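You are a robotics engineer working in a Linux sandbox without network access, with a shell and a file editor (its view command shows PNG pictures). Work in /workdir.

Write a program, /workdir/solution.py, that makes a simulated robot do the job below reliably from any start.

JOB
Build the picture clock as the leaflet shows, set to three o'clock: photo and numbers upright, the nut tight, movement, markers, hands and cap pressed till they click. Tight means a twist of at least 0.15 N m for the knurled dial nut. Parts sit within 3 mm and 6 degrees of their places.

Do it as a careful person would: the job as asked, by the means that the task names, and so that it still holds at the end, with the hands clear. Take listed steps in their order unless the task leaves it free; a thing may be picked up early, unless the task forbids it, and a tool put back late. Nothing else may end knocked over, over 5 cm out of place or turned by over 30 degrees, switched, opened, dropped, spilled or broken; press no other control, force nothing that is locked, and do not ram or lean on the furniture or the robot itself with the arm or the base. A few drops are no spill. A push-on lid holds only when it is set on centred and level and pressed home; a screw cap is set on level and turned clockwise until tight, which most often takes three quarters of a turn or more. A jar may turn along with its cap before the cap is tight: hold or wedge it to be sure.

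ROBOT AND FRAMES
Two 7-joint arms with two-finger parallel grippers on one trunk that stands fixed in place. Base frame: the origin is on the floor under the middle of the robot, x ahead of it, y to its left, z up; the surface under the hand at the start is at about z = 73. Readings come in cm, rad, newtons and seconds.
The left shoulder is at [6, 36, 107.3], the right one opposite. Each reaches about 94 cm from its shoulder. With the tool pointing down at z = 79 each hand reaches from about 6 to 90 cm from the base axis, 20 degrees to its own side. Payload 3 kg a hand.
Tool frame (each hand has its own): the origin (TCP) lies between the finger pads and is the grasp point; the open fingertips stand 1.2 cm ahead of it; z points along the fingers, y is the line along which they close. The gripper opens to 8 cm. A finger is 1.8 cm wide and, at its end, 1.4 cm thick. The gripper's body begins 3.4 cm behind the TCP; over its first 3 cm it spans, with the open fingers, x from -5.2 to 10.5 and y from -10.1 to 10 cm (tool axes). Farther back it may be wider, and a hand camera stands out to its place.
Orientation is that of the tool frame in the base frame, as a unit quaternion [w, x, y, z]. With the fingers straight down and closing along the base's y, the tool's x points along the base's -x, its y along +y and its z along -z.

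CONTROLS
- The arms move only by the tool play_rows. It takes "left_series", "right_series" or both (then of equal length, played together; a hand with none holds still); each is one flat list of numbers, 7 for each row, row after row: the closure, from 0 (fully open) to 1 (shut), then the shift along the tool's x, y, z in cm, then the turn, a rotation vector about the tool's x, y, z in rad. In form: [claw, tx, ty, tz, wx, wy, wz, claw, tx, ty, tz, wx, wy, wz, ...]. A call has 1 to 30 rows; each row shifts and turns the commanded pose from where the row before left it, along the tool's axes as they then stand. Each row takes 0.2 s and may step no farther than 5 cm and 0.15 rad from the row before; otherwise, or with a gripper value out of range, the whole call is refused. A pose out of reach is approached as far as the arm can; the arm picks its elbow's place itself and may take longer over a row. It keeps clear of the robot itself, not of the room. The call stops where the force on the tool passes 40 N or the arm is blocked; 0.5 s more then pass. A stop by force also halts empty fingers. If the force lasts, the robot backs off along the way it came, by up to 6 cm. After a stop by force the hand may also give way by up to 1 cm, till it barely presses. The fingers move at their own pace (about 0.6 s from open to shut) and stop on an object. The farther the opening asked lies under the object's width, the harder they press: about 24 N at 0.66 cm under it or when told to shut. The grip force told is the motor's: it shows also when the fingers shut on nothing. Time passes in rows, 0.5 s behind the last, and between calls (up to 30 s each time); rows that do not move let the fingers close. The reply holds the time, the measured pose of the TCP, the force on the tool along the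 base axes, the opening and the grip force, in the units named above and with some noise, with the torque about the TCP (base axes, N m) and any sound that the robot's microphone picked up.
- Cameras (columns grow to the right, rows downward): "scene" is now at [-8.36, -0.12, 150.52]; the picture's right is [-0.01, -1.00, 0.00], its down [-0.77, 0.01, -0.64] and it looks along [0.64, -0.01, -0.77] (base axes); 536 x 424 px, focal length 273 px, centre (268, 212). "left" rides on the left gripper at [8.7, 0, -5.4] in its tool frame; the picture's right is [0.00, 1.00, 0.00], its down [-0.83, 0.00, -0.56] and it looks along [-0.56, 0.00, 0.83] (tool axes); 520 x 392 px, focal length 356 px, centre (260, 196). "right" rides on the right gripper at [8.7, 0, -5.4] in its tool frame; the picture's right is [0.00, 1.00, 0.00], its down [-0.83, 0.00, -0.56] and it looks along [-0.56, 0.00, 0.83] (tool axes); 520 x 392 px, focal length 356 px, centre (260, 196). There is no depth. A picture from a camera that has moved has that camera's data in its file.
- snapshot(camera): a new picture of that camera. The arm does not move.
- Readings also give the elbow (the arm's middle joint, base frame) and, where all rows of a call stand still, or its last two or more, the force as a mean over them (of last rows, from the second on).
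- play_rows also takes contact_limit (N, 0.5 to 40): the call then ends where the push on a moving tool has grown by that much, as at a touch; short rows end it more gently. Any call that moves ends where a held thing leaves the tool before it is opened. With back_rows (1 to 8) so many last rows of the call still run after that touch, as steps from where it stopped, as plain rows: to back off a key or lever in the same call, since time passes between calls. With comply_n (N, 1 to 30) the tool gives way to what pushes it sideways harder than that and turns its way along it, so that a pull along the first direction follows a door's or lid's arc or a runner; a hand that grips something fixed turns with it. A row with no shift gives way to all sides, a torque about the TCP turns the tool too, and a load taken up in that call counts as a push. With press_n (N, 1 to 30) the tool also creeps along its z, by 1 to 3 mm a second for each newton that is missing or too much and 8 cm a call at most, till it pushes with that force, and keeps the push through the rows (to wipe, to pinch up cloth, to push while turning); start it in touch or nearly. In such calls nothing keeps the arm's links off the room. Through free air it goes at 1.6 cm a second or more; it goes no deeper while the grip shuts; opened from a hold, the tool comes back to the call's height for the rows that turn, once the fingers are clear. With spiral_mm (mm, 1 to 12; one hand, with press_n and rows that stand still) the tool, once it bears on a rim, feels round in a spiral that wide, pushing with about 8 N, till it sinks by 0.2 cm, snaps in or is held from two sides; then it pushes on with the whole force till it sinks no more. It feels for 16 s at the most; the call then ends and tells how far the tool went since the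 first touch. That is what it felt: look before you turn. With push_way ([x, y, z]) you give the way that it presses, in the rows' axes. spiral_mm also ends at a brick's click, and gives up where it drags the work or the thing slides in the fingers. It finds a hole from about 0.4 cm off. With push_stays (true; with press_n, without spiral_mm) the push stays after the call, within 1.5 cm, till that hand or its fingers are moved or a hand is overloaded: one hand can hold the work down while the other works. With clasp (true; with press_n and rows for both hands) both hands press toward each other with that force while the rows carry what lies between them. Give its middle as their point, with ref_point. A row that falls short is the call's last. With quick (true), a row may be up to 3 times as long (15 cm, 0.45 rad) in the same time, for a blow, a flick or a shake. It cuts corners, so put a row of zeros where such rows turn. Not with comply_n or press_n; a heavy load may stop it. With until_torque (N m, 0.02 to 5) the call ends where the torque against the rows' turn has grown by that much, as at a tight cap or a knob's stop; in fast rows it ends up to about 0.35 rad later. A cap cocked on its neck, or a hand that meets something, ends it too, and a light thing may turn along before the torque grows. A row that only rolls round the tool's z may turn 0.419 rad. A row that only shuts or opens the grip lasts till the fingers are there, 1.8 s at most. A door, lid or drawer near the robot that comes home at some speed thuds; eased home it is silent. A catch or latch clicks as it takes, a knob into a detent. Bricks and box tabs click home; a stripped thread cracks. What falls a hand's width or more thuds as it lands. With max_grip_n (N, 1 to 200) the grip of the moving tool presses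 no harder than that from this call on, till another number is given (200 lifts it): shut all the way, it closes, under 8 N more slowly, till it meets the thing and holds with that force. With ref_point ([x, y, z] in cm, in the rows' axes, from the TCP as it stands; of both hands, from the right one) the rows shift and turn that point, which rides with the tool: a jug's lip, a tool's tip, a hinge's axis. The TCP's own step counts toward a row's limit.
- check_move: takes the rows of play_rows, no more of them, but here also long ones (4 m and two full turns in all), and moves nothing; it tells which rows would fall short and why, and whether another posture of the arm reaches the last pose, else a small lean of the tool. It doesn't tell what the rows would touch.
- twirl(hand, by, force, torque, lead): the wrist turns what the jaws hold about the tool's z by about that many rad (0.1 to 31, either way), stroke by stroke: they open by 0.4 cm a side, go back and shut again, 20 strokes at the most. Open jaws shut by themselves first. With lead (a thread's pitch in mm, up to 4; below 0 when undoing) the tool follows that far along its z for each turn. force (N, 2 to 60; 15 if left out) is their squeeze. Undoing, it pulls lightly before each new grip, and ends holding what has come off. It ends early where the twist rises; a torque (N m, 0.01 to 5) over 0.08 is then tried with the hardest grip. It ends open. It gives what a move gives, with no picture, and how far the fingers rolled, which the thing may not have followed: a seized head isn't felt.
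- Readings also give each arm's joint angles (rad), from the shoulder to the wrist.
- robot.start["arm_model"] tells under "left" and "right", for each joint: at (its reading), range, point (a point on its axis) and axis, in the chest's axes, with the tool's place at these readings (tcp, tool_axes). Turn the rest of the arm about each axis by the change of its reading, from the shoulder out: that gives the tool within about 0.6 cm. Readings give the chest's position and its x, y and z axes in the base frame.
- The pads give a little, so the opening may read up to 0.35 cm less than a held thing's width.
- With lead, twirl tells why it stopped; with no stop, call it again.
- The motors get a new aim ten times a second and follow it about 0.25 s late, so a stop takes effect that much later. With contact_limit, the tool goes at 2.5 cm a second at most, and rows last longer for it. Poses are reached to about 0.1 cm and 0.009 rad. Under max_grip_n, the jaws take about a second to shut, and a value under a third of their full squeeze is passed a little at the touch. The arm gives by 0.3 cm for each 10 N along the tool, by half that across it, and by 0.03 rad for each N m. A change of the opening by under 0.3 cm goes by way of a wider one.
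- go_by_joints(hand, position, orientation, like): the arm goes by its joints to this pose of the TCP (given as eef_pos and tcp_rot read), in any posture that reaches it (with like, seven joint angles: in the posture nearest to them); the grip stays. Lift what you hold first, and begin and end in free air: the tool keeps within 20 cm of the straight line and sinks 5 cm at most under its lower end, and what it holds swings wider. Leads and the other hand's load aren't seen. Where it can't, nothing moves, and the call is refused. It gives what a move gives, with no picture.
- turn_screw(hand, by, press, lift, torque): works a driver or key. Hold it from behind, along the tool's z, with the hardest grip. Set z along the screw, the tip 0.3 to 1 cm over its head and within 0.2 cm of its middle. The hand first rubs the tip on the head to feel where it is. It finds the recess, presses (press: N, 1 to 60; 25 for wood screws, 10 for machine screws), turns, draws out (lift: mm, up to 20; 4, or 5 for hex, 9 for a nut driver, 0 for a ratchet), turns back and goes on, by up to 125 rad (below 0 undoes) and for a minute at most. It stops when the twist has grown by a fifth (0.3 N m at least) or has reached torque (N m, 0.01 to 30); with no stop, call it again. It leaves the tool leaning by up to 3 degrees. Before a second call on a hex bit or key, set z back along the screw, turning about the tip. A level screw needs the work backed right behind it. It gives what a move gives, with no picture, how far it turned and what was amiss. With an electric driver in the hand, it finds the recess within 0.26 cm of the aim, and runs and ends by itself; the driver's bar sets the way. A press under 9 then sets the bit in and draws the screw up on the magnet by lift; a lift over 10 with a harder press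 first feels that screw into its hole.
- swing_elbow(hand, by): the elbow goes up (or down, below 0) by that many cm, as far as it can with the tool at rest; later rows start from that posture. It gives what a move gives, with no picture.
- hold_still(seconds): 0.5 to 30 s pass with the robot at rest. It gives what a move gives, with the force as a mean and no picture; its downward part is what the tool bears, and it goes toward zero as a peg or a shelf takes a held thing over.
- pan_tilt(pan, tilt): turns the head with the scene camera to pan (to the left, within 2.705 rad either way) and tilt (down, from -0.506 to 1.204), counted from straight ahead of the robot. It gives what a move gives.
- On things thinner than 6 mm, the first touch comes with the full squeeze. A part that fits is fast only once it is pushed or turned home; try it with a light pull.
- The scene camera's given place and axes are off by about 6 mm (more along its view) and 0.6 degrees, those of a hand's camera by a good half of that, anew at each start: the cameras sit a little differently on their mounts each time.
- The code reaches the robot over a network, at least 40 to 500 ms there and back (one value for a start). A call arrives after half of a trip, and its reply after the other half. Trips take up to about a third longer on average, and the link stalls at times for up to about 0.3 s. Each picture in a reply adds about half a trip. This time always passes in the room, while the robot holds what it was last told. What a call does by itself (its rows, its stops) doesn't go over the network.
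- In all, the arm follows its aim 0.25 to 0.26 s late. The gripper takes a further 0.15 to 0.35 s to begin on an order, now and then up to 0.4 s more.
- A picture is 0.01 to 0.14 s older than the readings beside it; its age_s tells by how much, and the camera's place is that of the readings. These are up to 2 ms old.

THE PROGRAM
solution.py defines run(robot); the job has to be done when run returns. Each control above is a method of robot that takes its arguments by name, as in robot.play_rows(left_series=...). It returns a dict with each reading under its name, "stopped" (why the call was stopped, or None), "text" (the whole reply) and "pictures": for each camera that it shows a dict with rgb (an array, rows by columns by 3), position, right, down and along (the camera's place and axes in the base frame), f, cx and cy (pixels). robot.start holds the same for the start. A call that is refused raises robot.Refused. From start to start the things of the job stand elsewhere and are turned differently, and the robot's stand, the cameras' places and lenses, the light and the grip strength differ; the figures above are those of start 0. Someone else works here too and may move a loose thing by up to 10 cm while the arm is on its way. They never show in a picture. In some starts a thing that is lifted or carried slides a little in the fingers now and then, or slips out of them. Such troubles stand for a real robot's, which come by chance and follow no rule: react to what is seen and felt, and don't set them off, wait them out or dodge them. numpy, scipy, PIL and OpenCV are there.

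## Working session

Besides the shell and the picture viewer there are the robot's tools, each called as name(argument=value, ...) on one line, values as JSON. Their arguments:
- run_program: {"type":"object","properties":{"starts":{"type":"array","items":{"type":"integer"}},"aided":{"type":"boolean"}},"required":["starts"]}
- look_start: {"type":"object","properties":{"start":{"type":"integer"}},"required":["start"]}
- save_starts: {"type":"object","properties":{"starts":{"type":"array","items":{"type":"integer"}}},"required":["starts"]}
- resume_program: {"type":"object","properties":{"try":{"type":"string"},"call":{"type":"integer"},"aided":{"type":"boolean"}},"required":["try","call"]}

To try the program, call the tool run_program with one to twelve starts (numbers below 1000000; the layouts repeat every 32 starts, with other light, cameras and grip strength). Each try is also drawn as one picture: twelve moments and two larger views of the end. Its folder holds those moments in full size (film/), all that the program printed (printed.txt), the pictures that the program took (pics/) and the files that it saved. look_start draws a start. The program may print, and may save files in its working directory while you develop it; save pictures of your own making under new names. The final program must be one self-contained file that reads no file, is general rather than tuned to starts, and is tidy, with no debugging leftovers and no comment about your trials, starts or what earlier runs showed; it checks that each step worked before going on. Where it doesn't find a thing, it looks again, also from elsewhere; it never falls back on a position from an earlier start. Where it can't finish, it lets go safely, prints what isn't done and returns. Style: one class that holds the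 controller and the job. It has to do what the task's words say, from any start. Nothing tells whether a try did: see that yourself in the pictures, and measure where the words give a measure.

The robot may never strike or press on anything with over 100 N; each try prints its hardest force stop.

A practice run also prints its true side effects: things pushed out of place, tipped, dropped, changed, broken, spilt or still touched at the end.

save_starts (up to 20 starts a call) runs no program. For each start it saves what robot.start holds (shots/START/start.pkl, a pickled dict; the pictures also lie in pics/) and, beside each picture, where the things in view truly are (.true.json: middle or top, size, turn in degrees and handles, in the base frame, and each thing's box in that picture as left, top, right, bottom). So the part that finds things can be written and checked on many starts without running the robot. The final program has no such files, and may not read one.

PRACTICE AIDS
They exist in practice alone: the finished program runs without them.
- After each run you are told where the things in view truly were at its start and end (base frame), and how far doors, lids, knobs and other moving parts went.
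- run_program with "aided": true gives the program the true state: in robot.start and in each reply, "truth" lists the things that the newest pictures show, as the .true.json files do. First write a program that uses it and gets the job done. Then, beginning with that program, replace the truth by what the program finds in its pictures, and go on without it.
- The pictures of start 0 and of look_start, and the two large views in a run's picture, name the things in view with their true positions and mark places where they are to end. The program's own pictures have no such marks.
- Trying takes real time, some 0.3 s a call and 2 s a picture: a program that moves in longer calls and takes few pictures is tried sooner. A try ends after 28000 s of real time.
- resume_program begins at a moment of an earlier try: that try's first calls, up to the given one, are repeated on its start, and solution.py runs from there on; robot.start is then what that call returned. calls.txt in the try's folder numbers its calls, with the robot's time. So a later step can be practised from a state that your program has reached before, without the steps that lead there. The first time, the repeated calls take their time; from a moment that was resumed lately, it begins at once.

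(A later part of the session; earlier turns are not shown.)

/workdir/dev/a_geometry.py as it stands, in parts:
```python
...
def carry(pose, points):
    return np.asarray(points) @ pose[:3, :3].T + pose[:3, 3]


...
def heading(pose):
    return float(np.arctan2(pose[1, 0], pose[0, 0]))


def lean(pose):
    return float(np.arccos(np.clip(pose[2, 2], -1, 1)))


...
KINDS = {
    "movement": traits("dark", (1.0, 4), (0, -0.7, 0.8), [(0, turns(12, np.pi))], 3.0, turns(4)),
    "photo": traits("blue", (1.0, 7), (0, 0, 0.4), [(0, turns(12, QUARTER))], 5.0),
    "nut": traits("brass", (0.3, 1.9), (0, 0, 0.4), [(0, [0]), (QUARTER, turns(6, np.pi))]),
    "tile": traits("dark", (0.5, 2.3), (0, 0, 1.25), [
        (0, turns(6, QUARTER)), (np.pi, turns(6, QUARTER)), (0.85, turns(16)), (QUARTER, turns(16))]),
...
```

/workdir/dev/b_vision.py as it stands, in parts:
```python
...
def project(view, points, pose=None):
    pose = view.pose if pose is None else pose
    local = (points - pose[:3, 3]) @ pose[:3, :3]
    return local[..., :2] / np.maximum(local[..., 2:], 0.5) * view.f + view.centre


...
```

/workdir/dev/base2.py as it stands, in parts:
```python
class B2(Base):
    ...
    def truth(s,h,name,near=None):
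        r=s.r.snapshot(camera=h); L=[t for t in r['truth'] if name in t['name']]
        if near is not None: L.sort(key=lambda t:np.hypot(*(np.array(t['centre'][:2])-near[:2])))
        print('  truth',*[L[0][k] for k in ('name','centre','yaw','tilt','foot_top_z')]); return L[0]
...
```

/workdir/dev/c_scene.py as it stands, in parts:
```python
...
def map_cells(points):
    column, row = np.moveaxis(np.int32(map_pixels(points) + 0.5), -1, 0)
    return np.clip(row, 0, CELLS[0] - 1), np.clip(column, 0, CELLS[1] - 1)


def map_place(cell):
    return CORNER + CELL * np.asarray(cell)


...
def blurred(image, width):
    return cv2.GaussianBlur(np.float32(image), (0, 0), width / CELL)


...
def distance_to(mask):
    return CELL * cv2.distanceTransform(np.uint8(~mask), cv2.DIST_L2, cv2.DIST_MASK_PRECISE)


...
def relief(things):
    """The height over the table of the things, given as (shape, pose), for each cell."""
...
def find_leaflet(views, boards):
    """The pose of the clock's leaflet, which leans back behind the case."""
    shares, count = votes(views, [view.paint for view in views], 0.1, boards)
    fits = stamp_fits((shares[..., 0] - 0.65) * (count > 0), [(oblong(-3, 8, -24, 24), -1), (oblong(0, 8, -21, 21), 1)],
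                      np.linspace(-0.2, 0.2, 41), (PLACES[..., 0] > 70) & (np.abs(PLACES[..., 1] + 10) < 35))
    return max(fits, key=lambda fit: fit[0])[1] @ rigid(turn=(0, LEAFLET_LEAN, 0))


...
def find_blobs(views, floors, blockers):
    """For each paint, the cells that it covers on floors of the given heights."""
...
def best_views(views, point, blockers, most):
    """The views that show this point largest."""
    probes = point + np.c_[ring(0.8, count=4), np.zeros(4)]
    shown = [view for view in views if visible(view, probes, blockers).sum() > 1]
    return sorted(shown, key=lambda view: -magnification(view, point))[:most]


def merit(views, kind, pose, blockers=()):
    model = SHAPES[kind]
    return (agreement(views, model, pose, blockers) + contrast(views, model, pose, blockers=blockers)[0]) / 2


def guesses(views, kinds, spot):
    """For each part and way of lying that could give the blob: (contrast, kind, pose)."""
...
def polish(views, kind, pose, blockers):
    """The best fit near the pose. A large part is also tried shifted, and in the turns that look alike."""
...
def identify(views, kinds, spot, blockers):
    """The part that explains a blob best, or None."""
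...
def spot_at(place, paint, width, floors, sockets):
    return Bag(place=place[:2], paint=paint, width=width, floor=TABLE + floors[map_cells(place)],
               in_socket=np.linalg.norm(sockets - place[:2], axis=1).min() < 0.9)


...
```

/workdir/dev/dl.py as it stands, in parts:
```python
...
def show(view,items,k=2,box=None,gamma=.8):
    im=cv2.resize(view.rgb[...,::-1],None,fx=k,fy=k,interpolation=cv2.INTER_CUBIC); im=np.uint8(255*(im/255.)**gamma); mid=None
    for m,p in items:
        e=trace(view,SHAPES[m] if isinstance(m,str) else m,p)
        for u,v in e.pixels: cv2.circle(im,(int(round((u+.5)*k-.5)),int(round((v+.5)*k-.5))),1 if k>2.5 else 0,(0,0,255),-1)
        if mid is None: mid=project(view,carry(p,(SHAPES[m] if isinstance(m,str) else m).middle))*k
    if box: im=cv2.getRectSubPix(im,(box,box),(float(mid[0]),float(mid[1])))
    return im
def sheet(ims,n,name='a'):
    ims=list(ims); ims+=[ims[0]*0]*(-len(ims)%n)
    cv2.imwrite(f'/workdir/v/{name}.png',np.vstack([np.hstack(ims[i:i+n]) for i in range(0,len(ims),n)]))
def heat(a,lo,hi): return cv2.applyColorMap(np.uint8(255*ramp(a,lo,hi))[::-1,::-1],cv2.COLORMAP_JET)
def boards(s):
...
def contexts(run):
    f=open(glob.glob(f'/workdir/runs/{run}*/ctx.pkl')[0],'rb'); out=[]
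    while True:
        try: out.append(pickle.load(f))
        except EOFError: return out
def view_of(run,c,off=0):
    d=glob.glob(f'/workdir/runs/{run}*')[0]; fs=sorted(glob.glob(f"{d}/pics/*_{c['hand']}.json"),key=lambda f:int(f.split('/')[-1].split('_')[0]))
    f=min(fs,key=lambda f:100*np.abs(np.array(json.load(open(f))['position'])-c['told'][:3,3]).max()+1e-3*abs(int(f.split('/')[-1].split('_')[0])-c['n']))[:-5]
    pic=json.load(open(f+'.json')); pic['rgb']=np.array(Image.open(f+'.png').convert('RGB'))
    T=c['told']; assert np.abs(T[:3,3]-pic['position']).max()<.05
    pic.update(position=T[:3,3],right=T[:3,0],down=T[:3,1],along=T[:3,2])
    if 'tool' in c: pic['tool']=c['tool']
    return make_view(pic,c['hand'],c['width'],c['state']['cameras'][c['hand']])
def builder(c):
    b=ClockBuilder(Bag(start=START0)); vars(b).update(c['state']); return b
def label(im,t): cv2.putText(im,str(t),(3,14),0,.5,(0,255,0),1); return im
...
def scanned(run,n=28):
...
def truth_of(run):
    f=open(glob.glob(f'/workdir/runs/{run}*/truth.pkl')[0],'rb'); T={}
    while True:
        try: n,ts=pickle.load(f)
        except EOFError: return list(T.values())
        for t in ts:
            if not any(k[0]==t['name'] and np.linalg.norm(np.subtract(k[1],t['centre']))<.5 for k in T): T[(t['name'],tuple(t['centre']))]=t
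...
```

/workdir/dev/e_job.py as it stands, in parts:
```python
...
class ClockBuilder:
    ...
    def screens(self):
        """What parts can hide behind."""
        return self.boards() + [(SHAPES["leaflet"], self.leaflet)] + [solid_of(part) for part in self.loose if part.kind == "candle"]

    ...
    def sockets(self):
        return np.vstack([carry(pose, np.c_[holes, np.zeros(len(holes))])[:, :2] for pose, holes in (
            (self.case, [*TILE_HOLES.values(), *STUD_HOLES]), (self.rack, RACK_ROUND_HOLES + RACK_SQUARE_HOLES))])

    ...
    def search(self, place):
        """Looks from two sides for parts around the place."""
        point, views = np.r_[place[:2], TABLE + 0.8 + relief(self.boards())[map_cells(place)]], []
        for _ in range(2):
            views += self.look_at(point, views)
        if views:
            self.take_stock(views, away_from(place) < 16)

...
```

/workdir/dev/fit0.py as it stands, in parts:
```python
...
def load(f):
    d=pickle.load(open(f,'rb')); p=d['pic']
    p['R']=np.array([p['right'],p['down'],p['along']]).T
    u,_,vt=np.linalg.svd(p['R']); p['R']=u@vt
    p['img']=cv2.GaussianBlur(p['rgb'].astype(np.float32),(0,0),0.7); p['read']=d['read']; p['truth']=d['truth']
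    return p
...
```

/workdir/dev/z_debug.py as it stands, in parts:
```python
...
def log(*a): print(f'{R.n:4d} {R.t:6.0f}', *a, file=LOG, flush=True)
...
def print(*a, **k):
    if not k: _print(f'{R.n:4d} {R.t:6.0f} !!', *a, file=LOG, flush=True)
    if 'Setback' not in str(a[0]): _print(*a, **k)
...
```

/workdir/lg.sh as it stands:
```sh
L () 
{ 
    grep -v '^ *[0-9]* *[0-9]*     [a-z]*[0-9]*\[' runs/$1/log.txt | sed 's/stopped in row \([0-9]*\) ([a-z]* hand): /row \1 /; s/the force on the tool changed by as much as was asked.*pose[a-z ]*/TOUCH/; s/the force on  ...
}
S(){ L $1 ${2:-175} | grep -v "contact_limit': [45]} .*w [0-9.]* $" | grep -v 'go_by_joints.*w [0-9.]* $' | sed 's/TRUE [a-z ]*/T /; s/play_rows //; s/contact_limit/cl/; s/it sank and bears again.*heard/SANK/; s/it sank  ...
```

```bash
cd /workdir; for r in runs/037*; do echo == $r; grep "Setback\|SURVEY\|END\|Gave\|ROOM\|unwind\|sure \|DRAG\|ROUGH" $r/log.txt | cut -c1-200; done
```

```text
== runs/037_start162
   0      0 SURVEY
 517   1001   sure cap[73.48 -18.40 73.00 h1.5 l0.0] m0.69 -> cap[73.48 -18.40 73.00 h1.5 l0.0] m0.69 TRUE domed center cap [73.4, -18.4, 73.6] y-176.0 t0
 554   1077 SURVEY
 656   1250 !! Setback: the part is not where it was
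 935   1736 END 266 MB real 2266 cpu 285
== runs/037_start163
   0      0 SURVEY
 652   1198 !! Setback: the part slipped out of the fingers
 672   1234 !! Setback: the part slipped out of the fingers
 691   1262   sure minute[79.15 -40.36 73.00 h86.8 l0.0] m0.67 -> minute[79.15 -40.36 73.00 h86.8 l0.0] m0.67 TRUE long minute hand [76.5, -40.3, 73.4] y87.0 t0
 729   1334 SURVEY
 781   1417   sure minute[79.15 -40.36 73.00 h86.8 l0.0] m0.67 -> minute[79.15 -40.36 73.00 h86.8 l0.0] m0.67 TRUE long minute hand [76.5, -40.3, 73.4] y87.0 t0
 809   1464 SURVEY
 861   1545   sure minute[79.15 -40.36 73.00 h86.8 l0.0] m0.67 -> minute[79.15 -40.36 73.00 h86.8 l0.0] m0.67 TRUE long minute hand [76.5, -40.3, 73.4] y87.0 t0
 898   1620 !! Gave up on hour hand: its part is not to be found within reach. Not done: hour hand, minute hand, cap.
 906   1642 END 265 MB real 2218 cpu 316
== runs/037_start164
   0      0 SURVEY
 113    217 !! Setback: the part slipped out of the fingers
 401    870 !! Setback: the part slipped out of the fingers
 470   1004 !! Setback: the part slipped out of the fingers
 638   1400   choose candle[60.95 39.51 73.00 h0.0 l0.0] m0.67 left ROOM   aside cost 1.3 open 3.4 [60.95 39.51 80.00 y-45 p-0] -> [57.47 38.58 80.00 y-45 p-0]
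 658   1464 SURVEY
 762   1659   choose minute[87.40 -25.90 73.00 h-173.4 l0.0] m0.54 right   OFF ROUGH cost 6.0 open 8.0 [85.32 -25.79 74.63 y82 p-29] -> [38.87 -1.75 74.63 y142 p-29]
 864   1898 END 268 MB real 2496 cpu 427
== runs/037_start166
   0      0 SURVEY
 139    262 !! Setback: the part slipped out of the fingers
 140    263 !! Setback: the arm was stopped: stopped in row 1 (right hand): the held thing left the tool; the commanded pose is now the measured one
 334    744 SURVEY
 399    872 SURVEY
 482   1044 !! Gave up on tile 12: its part is not to be found within reach. Not done: tile 12, stud 1, stud 2, stud 3, stud 4, stud 5, stud 6, stud 7, stud 8, hour hand, minute hand, cap.
 490   1073 END 268 MB real 1437 cpu 215
== runs/037_start167
   0      0 SURVEY
 781   1584   sure stud[79.98 -35.99 74.67 h-178.6 l180.0] m0.58 -> cap[80.06 -35.99 73.00 h-3.8 l0.0] m0.78 TRUE domed center cap [80.0, -36.0, 73.6] y-67.0 t0
 823   1664 END 265 MB real 1993 cpu 180
== runs/037_start168
   0      0 SURVEY
 259    518   choose tile[75.03 28.89 73.44 h-23.4 l48.7] m0.59 left    ROUGH cost 15.6 open 4.0 [76.47 28.35 74.42 y-16 p5] -> [43.46 -2.31 74.42 y-76 p5]
 578   1262   choose candle[66.03 39.56 73.00 h0.0 l0.0] m0.66 left ROOM   aside cost 1.6 open 3.4 [66.03 39.56 80.00 y-15 p-0] -> [62.55 38.63 80.00 y-15 p-0]
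 600   1291 SURVEY
 771   1558 END 266 MB real 2339 cpu 523
== runs/037_start171
   0      0 SURVEY
 772   1493 END 265 MB real 1884 cpu 175
== runs/037_start176
   0      0 SURVEY
 656   1139 END 268 MB real 1538 cpu 153
== runs/037_start178
   0      0 SURVEY
  83    142 !! Setback: the fingers did not get the part
 749   1388 END 268 MB real 1743 cpu 168
== runs/037_start193
   0      0 SURVEY
 556    983   sure cap[71.53 26.65 73.00 h-3.1 l0.0] m0.84 -> stud[71.49 26.67 74.67 h178.6 l180.0] m0.80 TRUE round hour stud [71.5, 26.6, 73.8] y146.0 t180
 737   1308 END 267 MB real 1784 cpu 189
```

```bash
cd /workdir; grep -h "rolled" runs/037_start17[68]/log.txt; . lg.sh; S 037_start163 200 | awk '($1>=630 && $1<=730)' | grep -v "go_by_joints\|calib"; awk '$1>=770 && $1<=775' runs/037_start163/log.txt | cut -c1-150
```

```text
 161    312       [0.716, 0.574, -0.433, 2.196, 0.522, 0.48, 1.983] ['fingers rolled: 18.85']
 186    424       [0.646, 0.553, -0.368, 2.213, 0.429, 0.447, 1.428] ['fingers rolled: 18.378']
 181    366       [0.696, 0.703, -0.445, 1.96, 0.525, 0.59, 2.009] ['fingers rolled: 18.85']
 205    469       [0.689, 0.705, -0.438, 1.958, 0.515, 0.59, 2.011] ['fingers rolled: 18.85']
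 633   1167     {'cl': 3} pos [64.31, -9.73, 78.7] F [0.8, -0.9, -0.4] w 1.4 row 6 TOUCH
 634   1169     {'spiral_mm': 2.5, 'press_n': 12} pos [64.26, -9.74, 78.1] F [-0.4, 0.1, 0.7] w 1.39 row 3 SANK
 634   1169   home True [-7.82 -4.52 2.82 h-150.0 l0.2] seat [-7.80 -4.50 2.80 h0.0 l0.0]
 637   1172   case [68.80 -17.45 h-89.1 l0.0] d[-0.03  0.02  0.  ] r agr 0.84
 637   1172   verify stud 8 d[ 0.01 -0.01  0.06] r[0.07 0.15 0.  ] 0.72 T [64.2, -9.7, 76.7] y-115.0 t0
 637   1172 STEP hour hand real 1540 cpu 151
 638   1172   choose hour[66.91 -45.93 h-6.5 l0.0] m0.66 right    final cost 0.8 open 3.0 [66.91 -45.93 74.40 y144 p-0] -> [68.80 -17.45 79.00 y61 p-0]
 642   1183   inspect True hour[66.91 -46.01 h-6.1 l0.0] m0.77 d[ 0.01 -0.08  0.  ] r[0.   0.   0.37] T [68.6, -46.2, 73.4] y-6.0 t0
 651   1196   picked w True 1.67 bend [0.53] [-0.487, 0.726, 0.319, 1.909, -0.4, 0.572, -2.417]
 652   1198     {} pos [67.87, -32.5, 80.86] F [-0.4, 1.2, 0.7] w 0.0 row 9 the held thing left the tool; the commanded pose is now the measured one
 652   1198 !! Setback: the part slipped out of the fingers
 652   1198 FREE
 653   1200 STEP hour hand real 1566 cpu 154
 653   1200   search [ 67.87 -32.5   80.86]
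 659   1208     new ['hour[67.08 -44.51 h-9.7 l0.0] m0.76'] gone []
 660   1208   choose hour[67.08 -44.51 h-9.7 l0.0] m0.76 right    final cost 0.7 open 3.0 [67.08 -44.51 74.40 y140 p-0] -> [68.80 -17.45 79.00 y61 p-0]
 664   1221   inspect True hour[67.09 -44.59 h-9.4 l0.0] m0.77 d[ 0.01 -0.08  0.  ] r[0.   0.   0.22] T [68.8, -44.8, 73.4] y-10.0 t0
 671   1231   picked w True 1.63 bend [0.53] [-0.459, 0.719, 0.312, 1.916, -0.377, 0.564, -2.349]
 672   1234     {} pos [68.14, -28.42, 81.83] F [0.1, 2.0, 0.8] w 0.02 row 8 the held thing left the tool; the commanded pose is now the measured one
 672   1234 !! Setback: the part slipped out of the fingers
 672   1234 FREE
 673   1235 STEP hour hand real 1605 cpu 161
 673   1235   search [ 68.14 -28.42  81.83]
 679   1242     new [] gone []
 679   1242   search [ 67.05 -44.6   76.89]
 685   1254     new [] gone []
 691   1262   sure minute[79.15 -40.36 h86.8 l0.0] m0.67 -> minute[79.15 -40.36 73.00 h86.8 l0.0] m0.67 T [76.5, -40.3, 73.4] y87.0 t0
 691   1262   search [ 50.91 -58.5   73.42]
 697   1270     new ['cap[50.82 -58.65 h1.3 l0.0] m0.50'] gone ['stud[50.91 -58.50 74.67 h178.3 l180.0] m0.41']
 697   1270   search [ 74.2 -67.2]
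 705   1286     new [] gone []
 705   1286   search [ 34.4 -61.8]
 713   1303     new [] gone []
 713   1303   search [ 90.6 -67. ]
 723   1324     new [] gone []
 723   1324   search [ 80.2 -18.4]
 729   1334     new [] gone []
 729   1334 SURVEY
 773   1376   case [68.83 -17.44 73.00 h-89.2 l0.0] rack [66.02 7.56 73.00 h-90.1 l0.0] cpu 65
 773   1376     minute[79.15 -40.36 73.00 h86.8 l0.0] m0.67
 773   1376     cap[50.82 -58.65 73.00 h1.3 l0.0] m0.50
 773   1376     candle[66.02 24.57 73.00 h0.0 l0.0] m0.62
 773   1376     candle[75.00 24.55 73.00 h0.0 l0.0] m0.57
```

```bash
cd /workdir; awk '$1<=70 || ($1>=300)' runs/037_start166/log.txt | grep -v "go_by_joints\|calib\|fits" | cut -c1-190 | grep -v " stud\[" | head -90;  grep -B12 -A12 "passed its limit" runs/037_start168/log.txt | cut -c1-230
```

```text
   0      0 SURVEY
 300    668     play_rows {'spiral_mm': 2.5, 'press_n': 12} pos [64.88, -21.58, 78.04] F [-0.3, 0.9, -0.3] w 2.52 stopped in row 3 (right hand): it sank and bears again, or is held from two 
 300    668   home True [7.79 -0.04 2.77 h0.3 l0.2] seat [7.80 0.00 2.80 h0.0 l0.0]
 303    671   case [65.13 -13.83 73.00 h-91.4 l0.0] d[-0.02  0.    0.  ] r agr 0.91
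 303    671   verify tile 3 d[-0.02  0.01  0.01] r[-0.39 -0.25 -1.52] 0.86 TRUE number three tile [64.9, -21.6, 76.7] y-93.0 t0
 303    671 STEP tile 12 real 891 cpu 73
 303    671   search [ 76.  -15.2]
 310    685     new [] gone []
 310    685   search [ 33.6 -58.8]
 318    705     new [] gone []
 318    705   search [32.6 -4.2]
 326    723     new [] gone []
 326    723   search [ 71.8 -63.6]
 334    744     new [] gone []
 334    744 SURVEY
 378    797   case [65.12 -13.82 73.00 h-91.4 l0.0] rack [61.05 12.50 73.00 h-89.9 l0.0] cpu 58
 378    797     hour[82.07 -36.15 73.00 h92.7 l0.0] m0.68
 378    797     minute[57.74 -40.34 73.00 h-178.0 l0.0] m0.78
 378    797     cap[73.98 -48.97 73.00 h-1.8 l0.0] m0.65
 378    797     candle[61.03 29.50 73.00 h0.0 l0.0] m0.60
 378    797     candle[70.04 29.53 73.00 h0.0 l0.0] m0.58
 378    797   search [ 89.8 -61.2]
 386    841     new [] gone []
 386    841   search [ 70.6 -61.6]
 392    854     new [] gone []
 392    854   search [ 33.4 -56. ]
 392    854     new [] gone []
 392    854   search [ 76.2 -15.2]
 399    872     new [] gone []
 399    872 SURVEY
 443    925   case [65.13 -13.82 73.00 h-91.4 l0.0] rack [61.05 12.50 73.00 h-89.9 l0.0] cpu 53
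 443    925     hour[82.07 -36.15 73.00 h92.7 l0.0] m0.68
 443    925     minute[57.74 -40.34 73.00 h-178.0 l0.0] m0.78
 443    925     cap[73.98 -48.97 73.00 h-1.8 l0.0] m0.65
 443    925     candle[61.03 29.49 73.00 h0.0 l0.0] m0.53
 443    925     candle[70.01 29.51 73.00 h0.0 l0.0] m0.63
 443    925   search [ 35.2 -57.2]
 453    976     new [] gone []
 453    976   search [34.  42.4]
 464   1002     new [] gone []
 464   1002   search [34.   2.4]
 472   1021     new [] gone []
 472   1021   search [34.  22.4]
 482   1044     new [] gone []
 482   1044 !! Gave up on tile 12: its part is not to be found within reach. Not done: tile 12, stud 1, stud 2, stud 3, stud 4, stud 5, stud 6, stud 7, stud 8, hour hand, minute hand, cap.
 490   1073 END 268 MB real 1437 cpu 215
 263    530   inspect True tile[75.07 28.85 73.44 h-22.5 l48.7] m0.76 d[ 0.04 -0.04  0.  ] r[ 0.   -0.    0.92] TRUE number three tile [75.6, 28.6, 73.9] y-113.0 t48
 267    536     play_rows {'contact_limit': 4} pos [76.65, 28.48, 74.35] F [0.0, 0.5, -0.1] w 3.98 
 272    542   picked w True 2.53 bend [0.88] [0.239, 0.955, -0.164, 1.395, 0.157, 0.881, -0.227]
 272    542   lay [43.20 -0.80 73.44 h-83.4 l48.7]
 274    553     play_rows {'contact_limit': 2} pos [43.43, -2.2, 76.18] F [-0.6, 0.4, 0.8] w 2.52 
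 275    557     play_rows {'contact_limit': 2} pos [43.52, -2.08, 74.34] F [0.2, -0.4, 0.2] w 2.52 stopped in row 13 (left hand): the force on the tool changed by as much as was asked; the commanded pose now l
 278    560 STEP tile 3 real 825 cpu 76
 278    560   search [43.37 -1.62 74.23]
 284    567     new ['tile3[43.29 -0.61 73.44 h-166.1 l48.7] m0.69'] gone []
 288    580   choose tile3[43.29 -0.61 73.44 h-166.1 l48.7] m0.69 right    aside cost 1.5 open 3.8 [43.56 -1.72 74.61 y104 p-23] -> [43.08 -0.76 74.63 y164 p26]
 291    588     play_rows {'contact_limit': 5} pos [43.49, -1.74, 76.96] F [0.0, 0.7, -0.3] w 3.84 
 292    588   inspect True tile3[43.23 -0.64 73.44 h-167.6 l48.7] m0.77 d[-0.05 -0.03  0.  ] r[ 0.   -0.   -1.51] TRUE number three tile [43.4, -1.3, 73.9] y-167.0 t48
 296    594     play_rows {'contact_limit': 4} pos [43.49, -1.59, 74.48] F [0.8, -0.2, 0.1] w 3.84 stopped in row 10 (right hand): the force on the tool passed its limit at 40 N (the readings are from after th
 300    598   picked w True 2.52 bend [0.07] [0.117, 0.562, 0.583, 2.393, 0.581, 0.131, -1.761]
 300    598   lay [43.20 -0.80 73.00 h-106.1 l0.0]
 302    603   fits 0.81 d[-0.03  0.   -0.01] r[ 0.01  0.56 -0.36] 0.82 d[ 0.05 -0.01 -0.01] r[ 0.42  2.21 -0.14] 0.69
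 302    603   hold d[ 0.05 -0.01 -0.01] r[ 0.42  2.21 -0.14] agr 0.76->0.90 mid [43.1  -0.77 77.33] [43.13 -0.77 76.50 h-106.0 l1.8] TRUE number three tile [43.2, -0.8, 77.3] y-106.0 t1
 306    609     play_rows {'contact_limit': 2} pos [43.23, -0.7, 74.65] F [-0.2, 0.1, 1.2] w 2.52 stopped in row 9 (right hand): the force on the tool changed by as much as was asked; the commanded pose now l
 309    613 STEP tile 3 real 884 cpu 83
 310    613   choose tile3[43.24 -0.75 73.00 h-106.0 l0.0] m0.77 right    final cost 0.0 open 3.8 [43.24 -0.75 75.28 y74 p-0] -> [67.94 -10.80 78.08 y89 p-0]
 313    621     play_rows {'contact_limit': 5} pos [43.31, -0.63, 78.01] F [0.5, -0.8, -0.4] w 3.81 
 314    621   inspect True tile3[43.24 -0.65 73.00 h-106.4 l0.0] m0.86 d[0.  0.1 0. ] r[ 0.    0.   -0.33] TRUE number three tile [43.3, -0.8, 73.8] y-106.0 t0
 318    627     play_rows {'contact_limit': 4} pos [43.22, -0.67, 75.31] F [0.3, 0.2, -0.9] w 3.81 
 320    630   picked w True 2.48 bend [0.37] [0.949, 0.473, -0.162, 2.318, 0.194, 0.37, -0.665]
 322    633   fits 0.88 d[-0.13  0.02  0.01] r[-0.04 -0.47  0.84] 0.81 d[-0.14  0.05  0.02] r[-0.78 -0.68 -0.02] 0.66
```

```bash
cd /workdir; python - <<'E'
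import pickle
f=open('runs/037_start163/truth.pkl','rb'); last=None
while True:
    try: n,ts=pickle.load(f)
    except EOFError: break
    for t in ts:
        if 'hour hand' in t['name'] and n>660:
            k=(t['centre'],t.get('yaw'),t.get('tilt'))
            if k!=last: print(n,k,t.get('size')); last=k
E
cat > dev/q55.py <<'E'
exec(open('/workdir/dev/dl.py').read())
run=sys.argv[1]; pt_=np.array(list(map(float,sys.argv[2:5]))); n0,n1=map(int,sys.argv[5:7]); ims=[]
for c in contexts(run):
    if n0<=c['n']<=n1:
        v=view_of(run,c); u=project(v,pt_)
        if 0<u[0]<520 and 0<u[1]<392:
            im=show(v,[],3,None,.6); ims.append(label(cv2.getRectSubPix(im,(450,450),(float(u[0]*3),float(u[1]*3))),c['n']))
sheet(ims[:8],4)
E
timeout 100 python dev/q55.py 037_start163 68.1 -28.4 74 672 730
```

```text
661 ([68.8, -44.8, 73.4], -10.0, 0) [5.1, 1.8, 0.8]
670 ([68.7, -45.0, 73.4], -13.0, 1) [5.1, 1.8, 0.8]
671 ([68.7, -45.0, 75.9], -13.0, 1) [5.1, 1.8, 0.8]
672 ([68.7, -41.8, 73.7], -15.0, 90) [5.1, 1.8, 0.8]
```

View /workdir/v/a.png

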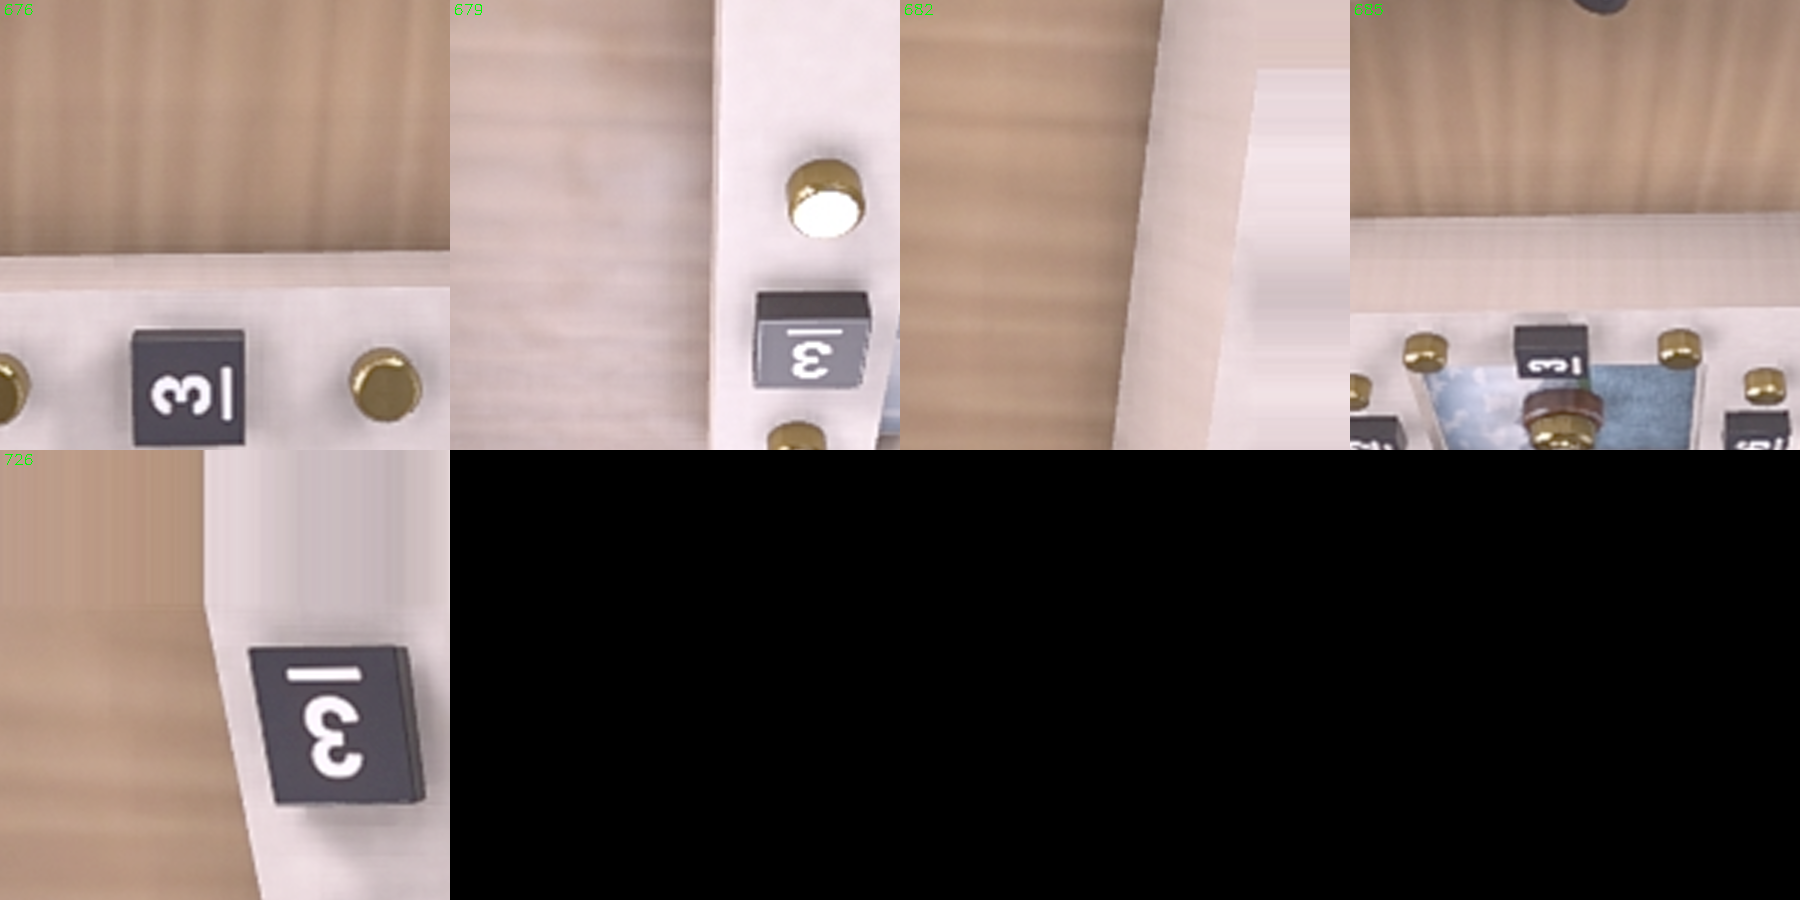

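```bash
cd /workdir; cat > dev/q56.py <<'E'
import pickle,glob,re,numpy as np
KW={'movement':'movement','photo':'photo','nut':'dial nut','tile':'tile','stud':'stud','hour':'hour hand','minute':'minute','cap':'center cap'}
nruns=0
for d in sorted(glob.glob('runs/0[123]*')):
    try: L=open(d+'/log.txt').read().split('\n'); f=open(d+'/truth.pkl','rb')
    except: continue
    T=[]
    while True:
        try: T.append(pickle.load(f))
        except EOFError: break
    nruns+=1
    for i,l in enumerate(L):
        if 'slipped out' in l:
            n=int(l.split()[0]); ch=[x for x in L[:i] if ' choose ' in x][-1]; kind=re.search(r'choose ([a-z]+)',ch)[1]
            p0=np.array(list(map(float,re.search(r'\[(\S+) (\S+) ',ch).groups())))
            pk=[int(x.split()[0]) for x in L[:i] if 'picked' in x or 'inspect' in x][-1]
            before=[t['centre'] for m,ts in T if m<pk for t in ts if KW.get(kind,'zz') in t['name']]
            aft=[t for m,ts in T if n<m<n+12 for t in ts if KW.get(kind,'zz') in t['name'] and (not before or np.abs(np.array(before)-t['centre']).max(1).min()>.05)]
            pos=re.search(r'pos \[([^]]*)\]',L[i-1])
            print(d[5:],n,n-pk,kind,p0,'->',(aft[-1]['centre'],aft[-1].get('tilt')) if aft else None,'stop',pos and pos[1])
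print(nruns)
E
timeout 500 python dev/q56.py
```

```text
024_start83 477 1 stud [80.81 30.78] -> ([74.9, 22.5, 73.7], 62) stop 70.2, 15.6, 80.62
027_start71 256 1 tile [77.9  23.69] -> ([67.7, 10.0, 75.4], 180) stop 51.64, 5.56, 81.46
027_start71 449 1 tile [50.1  13.98] -> ([56.0, 7.2, 73.8], 0) stop 64.06, -2.15, 82.82
029_start141 532 9 stud [78.17  9.24] -> ([78.3, 9.3, 73.8], 0) stop 78.24, 9.29, 75.38
032_start146 88 1 movement [ 56.64 -60.9 ] -> ([55.2, -60.9, 76.1], 0) stop 57.67, -55.4, 85.94
036_start146 403 1 tile [76.25 16.6 ] -> ([43.8, -2.4, 73.8], 0) stop 42.81, -2.66, 79.7
036_start153 138 1 nut [ 59.32 -40.45] -> ([61.2, -34.8, 73.4], 0) stop 65.45, -25.44, 82.17
036_start155 211 1 tile [72.91 16.8 ] -> None stop 70.55, 13.59, 81.77
036_start155 472 1 stud [44.76  8.02] -> ([45.4, 6.8, 73.8], 90) stop 44.59, 7.86, 80.48
036_start169 137 9 nut [ 74.39 -42.81] -> ([74.5, -43.0, 73.4], 0) stop 74.53, -42.85, 74.44
037_start163 652 1 hour [ 66.91 -45.93] -> ([68.8, -44.8, 73.4], 0) stop 67.87, -32.5, 80.86
037_start163 672 1 hour [ 67.08 -44.51] -> ([68.7, -41.8, 73.7], 90) stop 68.14, -28.42, 81.83
037_start164 113 1 photo [ 46.66 -23.55] -> ([46.2, -23.2, 73.7], 0) stop 50.52, -18.78, 84.37
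037_start164 401 1 stud [74.9  13.44] -> ([70.4, 12.7, 73.8], 180) stop 66.17, 3.92, 84.49
037_start164 470 1 stud [34.48 27.39] -> ([36.8, 24.7, 73.7], 62) stop 44.83, 14.44, 80.39
037_start166 139 7 nut [ 81.28 -27.39] -> ([81.4, -27.4, 73.4], 0) stop 81.23, -27.42, 74.41
70
```

```bash
cd /workdir; cat > dev/q57.py <<'E'
exec(open('/workdir/dev/dl.py').read())
run=sys.argv[1]; V,b=scanned(run); at=np.array(list(map(float,sys.argv[2:5])))
print([t for t in truth_of(run) if np.linalg.norm(np.subtract(t['centre'],at))<1.5])
b.leaflet=find_leaflet(V,b.boards()); fl=relief(b.boards()); bl=b.screens()
blobs=find_blobs(V,fl,bl); r,c=map_cells(at); 
depth=blurred(distance_to(~blobs['dark']),0.2); sub=depth[r-15:r+16,c-15:c+16]; cell=np.add(np.unravel_index(sub.argmax(),sub.shape),(r-15,c-15))
spot=spot_at(map_place(cell),'dark',float(sub.max()),fl,b.sockets()); print(spot)
W=best_views(V,np.r_[spot.place,spot.floor+1],bl,6)
G=sorted(guesses(W[:3],['tile','hour','minute'],spot),key=lambda g:-g[0])
for s,k,pose in G:
    q=polish(W,k,pose,bl); print(k,round(np.degrees(lean(q))),round(np.degrees(heading(q))),round(s,2),'merit',round(merit(W,k,q,bl),2),carry(q,KINDS[k].hub))
p=identify(V,['tile'],spot,bl)
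ims=[show(v,[('tile',p.pose)],4,300,.7) for v in W]
ims.append(cv2.resize(heat(sub,0,1.5),(300,300),interpolation=0)); ims.append(cv2.resize(heat(fl[r-15:r+16,c-15:c+16],0,4),(300,300),interpolation=0))
sheet(ims,4)
E
timeout 300 python dev/q57.py 037_start166 52.8 0.2 73.9
```

```text
[{'name': 'number twelve tile', 'centre': [52.8, 0.2, 73.9], 'size': [2.6, 2.6, 1.7], 'yaw': 63.0, 'tilt': 48, 'foot_top_z': [72.4, 75.5]}]
namespace(place=array([53.2,  0.8]), paint='dark', width=1.041987657546997, floor=np.float32(73.0), in_socket=np.False_)
tile 0 61 0.29 merit 0.33 [53.321  0.276 74.25 ]
tile 49 -26 0.26 merit 0.31 [53.358  0.363 74.261]
tile 90 -63 0.24 merit 0.24 [53.272  0.291 74.27 ]
tile 180 -122 0.24 merit 0.25 [53.044  0.343 73.42 ]
hour 0 18 0.17 merit 0.22 [52.515  0.037 73.4  ]
minute 0 137 0.15 merit 0.15 [52.62   0.052 73.4  ]
```

View /workdir/v/a.png

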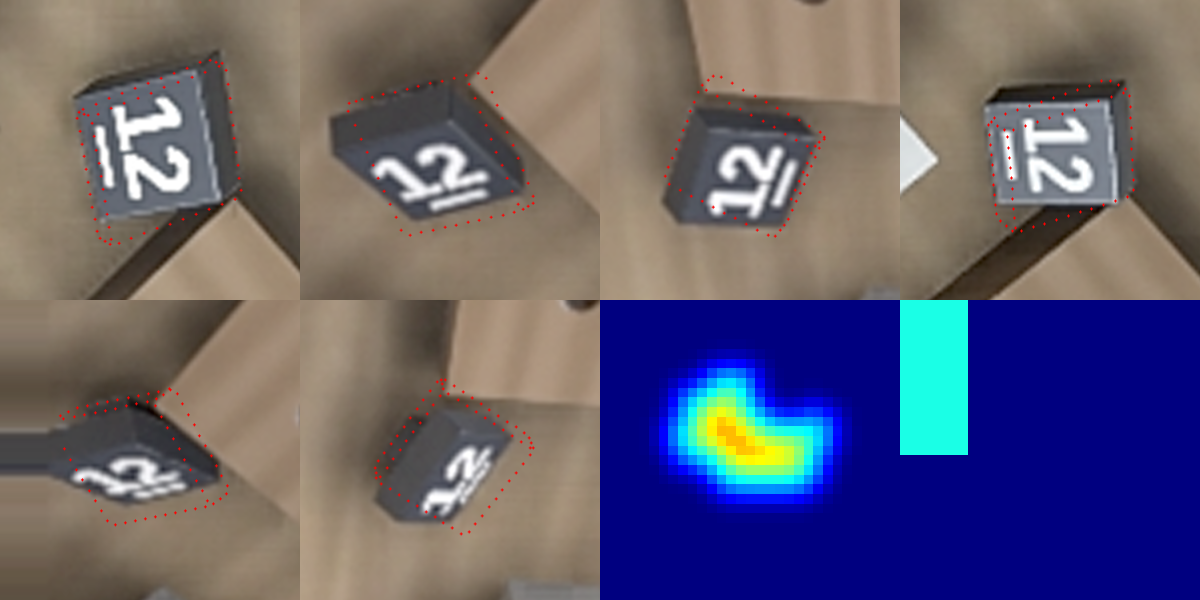

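```bash
cd /workdir; cat >> dev/q57.py <<'E'
for roam in (0.8,1.0,1.3):
    KINDS['tile'].roam=roam; t=time.time()
    G=sorted(guesses(W[:3],['tile'],spot),key=lambda g:-g[0]); print('roam',roam,time.time()-t); KINDS['tile'].roam=.5
    for s,k,pose in G:
        q=polish(W,k,pose,bl); print(k,round(np.degrees(lean(q))),round(np.degrees(heading(q))),round(s,2),'merit',round(merit(W,k,q,bl),2),carry(q,KINDS[k].hub))
E
timeout 300 python dev/q57.py 037_start166 52.8 0.2 73.9 | tail -16; cat dev/q39.py
```

```text
minute 0 137 0.15 merit 0.15 [52.62   0.052 73.4  ]
roam 0.8 0.15404081344604492
tile 49 -26 0.54 merit 0.63 [53.182  0.023 74.261]
tile 0 61 0.34 merit 0.31 [53.176  0.002 74.25 ]
tile 180 -120 0.27 merit 0.27 [53.024  0.275 73.42 ]
tile 90 -43 0.24 merit 0.26 [53.113  0.152 74.27 ]
roam 1.0 0.1715373992919922
tile 49 -26 0.57 merit 0.63 [53.182  0.023 74.261]
tile 0 61 0.35 merit 0.32 [53.176 -0.013 74.25 ]
tile 90 20 0.29 merit 0.26 [52.975 -0.214 74.27 ]
tile 180 -175 0.27 merit 0.19 [53.044 -0.044 73.42 ]
roam 1.3 0.19687533378601074
tile 49 -26 0.67 merit 0.63 [53.183  0.023 74.261]
tile 0 60 0.35 merit 0.32 [53.258  0.157 74.25 ]
tile 180 178 0.28 merit 0.27 [53.224 -0.337 73.42 ]
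tile 90 22 0.26 merit 0.25 [53.037 -0.151 74.27 ]
exec(open('/workdir/dev/dl.py').read())
np.set_printoptions(legacy='1.25',precision=2)
for run in sys.argv[1:]:
    s=int(run.split('start')[1])
    if run.startswith('016'):
        V,T,cams,case,rack=boards(s); b=ClockBuilder(Bag(start=START0)); b.case,b.rack,b.cameras=case,rack,cams; b.steps=leaflet_steps(case)
    else:
        V,b=scanned(run); f=open(f'/workdir/runs/{run}/truth.pkl','rb'); T={}
        while True:
            try: n,ts=pickle.load(f)
            except EOFError: break
            if n>44: break
            for t in ts: T[(t['name'],tuple(t['centre']))]=t
        T=list(T.values())
    b.leaflet=find_leaflet(V,b.boards()); b.walls=find_walls(V,b.boards(),b.leaflet); columns=find_columns(V,b.boards())
    C=list(find_candles(V,find_obstacles(columns,b.boards(),[],b.walls),b.boards())); b.loose=list(C)
    b.take_stock(V,relief(b.boards()[:1])==0); b.obstacles=find_obstacles(columns,b.boards(),b.loose,b.walls)
    b.loose=[p for p in b.loose if p.kind!='candle']; print('  hands',[(p.kind,round(p.merit,2)) for p in b.loose if p.kind in BLADES],'blind',np.round(blind_spots(V,b.screens(),b.walls)).tolist())
    for p in b.loose: p.views=0
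    print(run,s%32,'candles',[(c.pose[:2,3],round(c.merit,2)) for c in C]); judge(b.loose,T); sys.stdout.flush()
    pickle.dump((b.case,b.rack,b.walls,b.obstacles,b.loose,C,b.leaflet),open(f'/workdir/v/n{s}.pkl','wb'))
```

```bash
cd /workdir; cat > dev/q58.py <<'E'
exec(open('/workdir/dev/dl.py').read())
run='037_start163'; C=contexts(run); at=np.array([67.1,-41.4,73.9]); ims=[]
for ns in ((676,679),(682,685)):
    cs=[c for c in C if ns[0]<=c['n']<=ns[1]]; V=[view_of(run,c) for c in cs]; b=builder(cs[-1]); fl=relief(b.boards())
    blobs=find_blobs(V,fl,b.screens()); r,c=map_cells(at); depth=blurred(distance_to(~blobs['dark']),0.2); sub=depth[r-25:r+26,c-25:c+26]; print(sub.max(),map_place(np.add(np.unravel_index(sub.argmax(),sub.shape),(r-25,c-25))))
    for v in V:
        u=project(v,at); ims.append(cv2.getRectSubPix(show(v,[],3,None,.6),(400,400),(float(u[0]*3),float(u[1]*3))))
    ims.append(cv2.resize(heat(sub,0,1),(400,400),interpolation=0))
sheet(ims,3)
E
timeout 100 python dev/q58.py
```

```text
0.72826016 [ 67.8 -41.6]
0.8910268 [ 67.4 -41.2]
```

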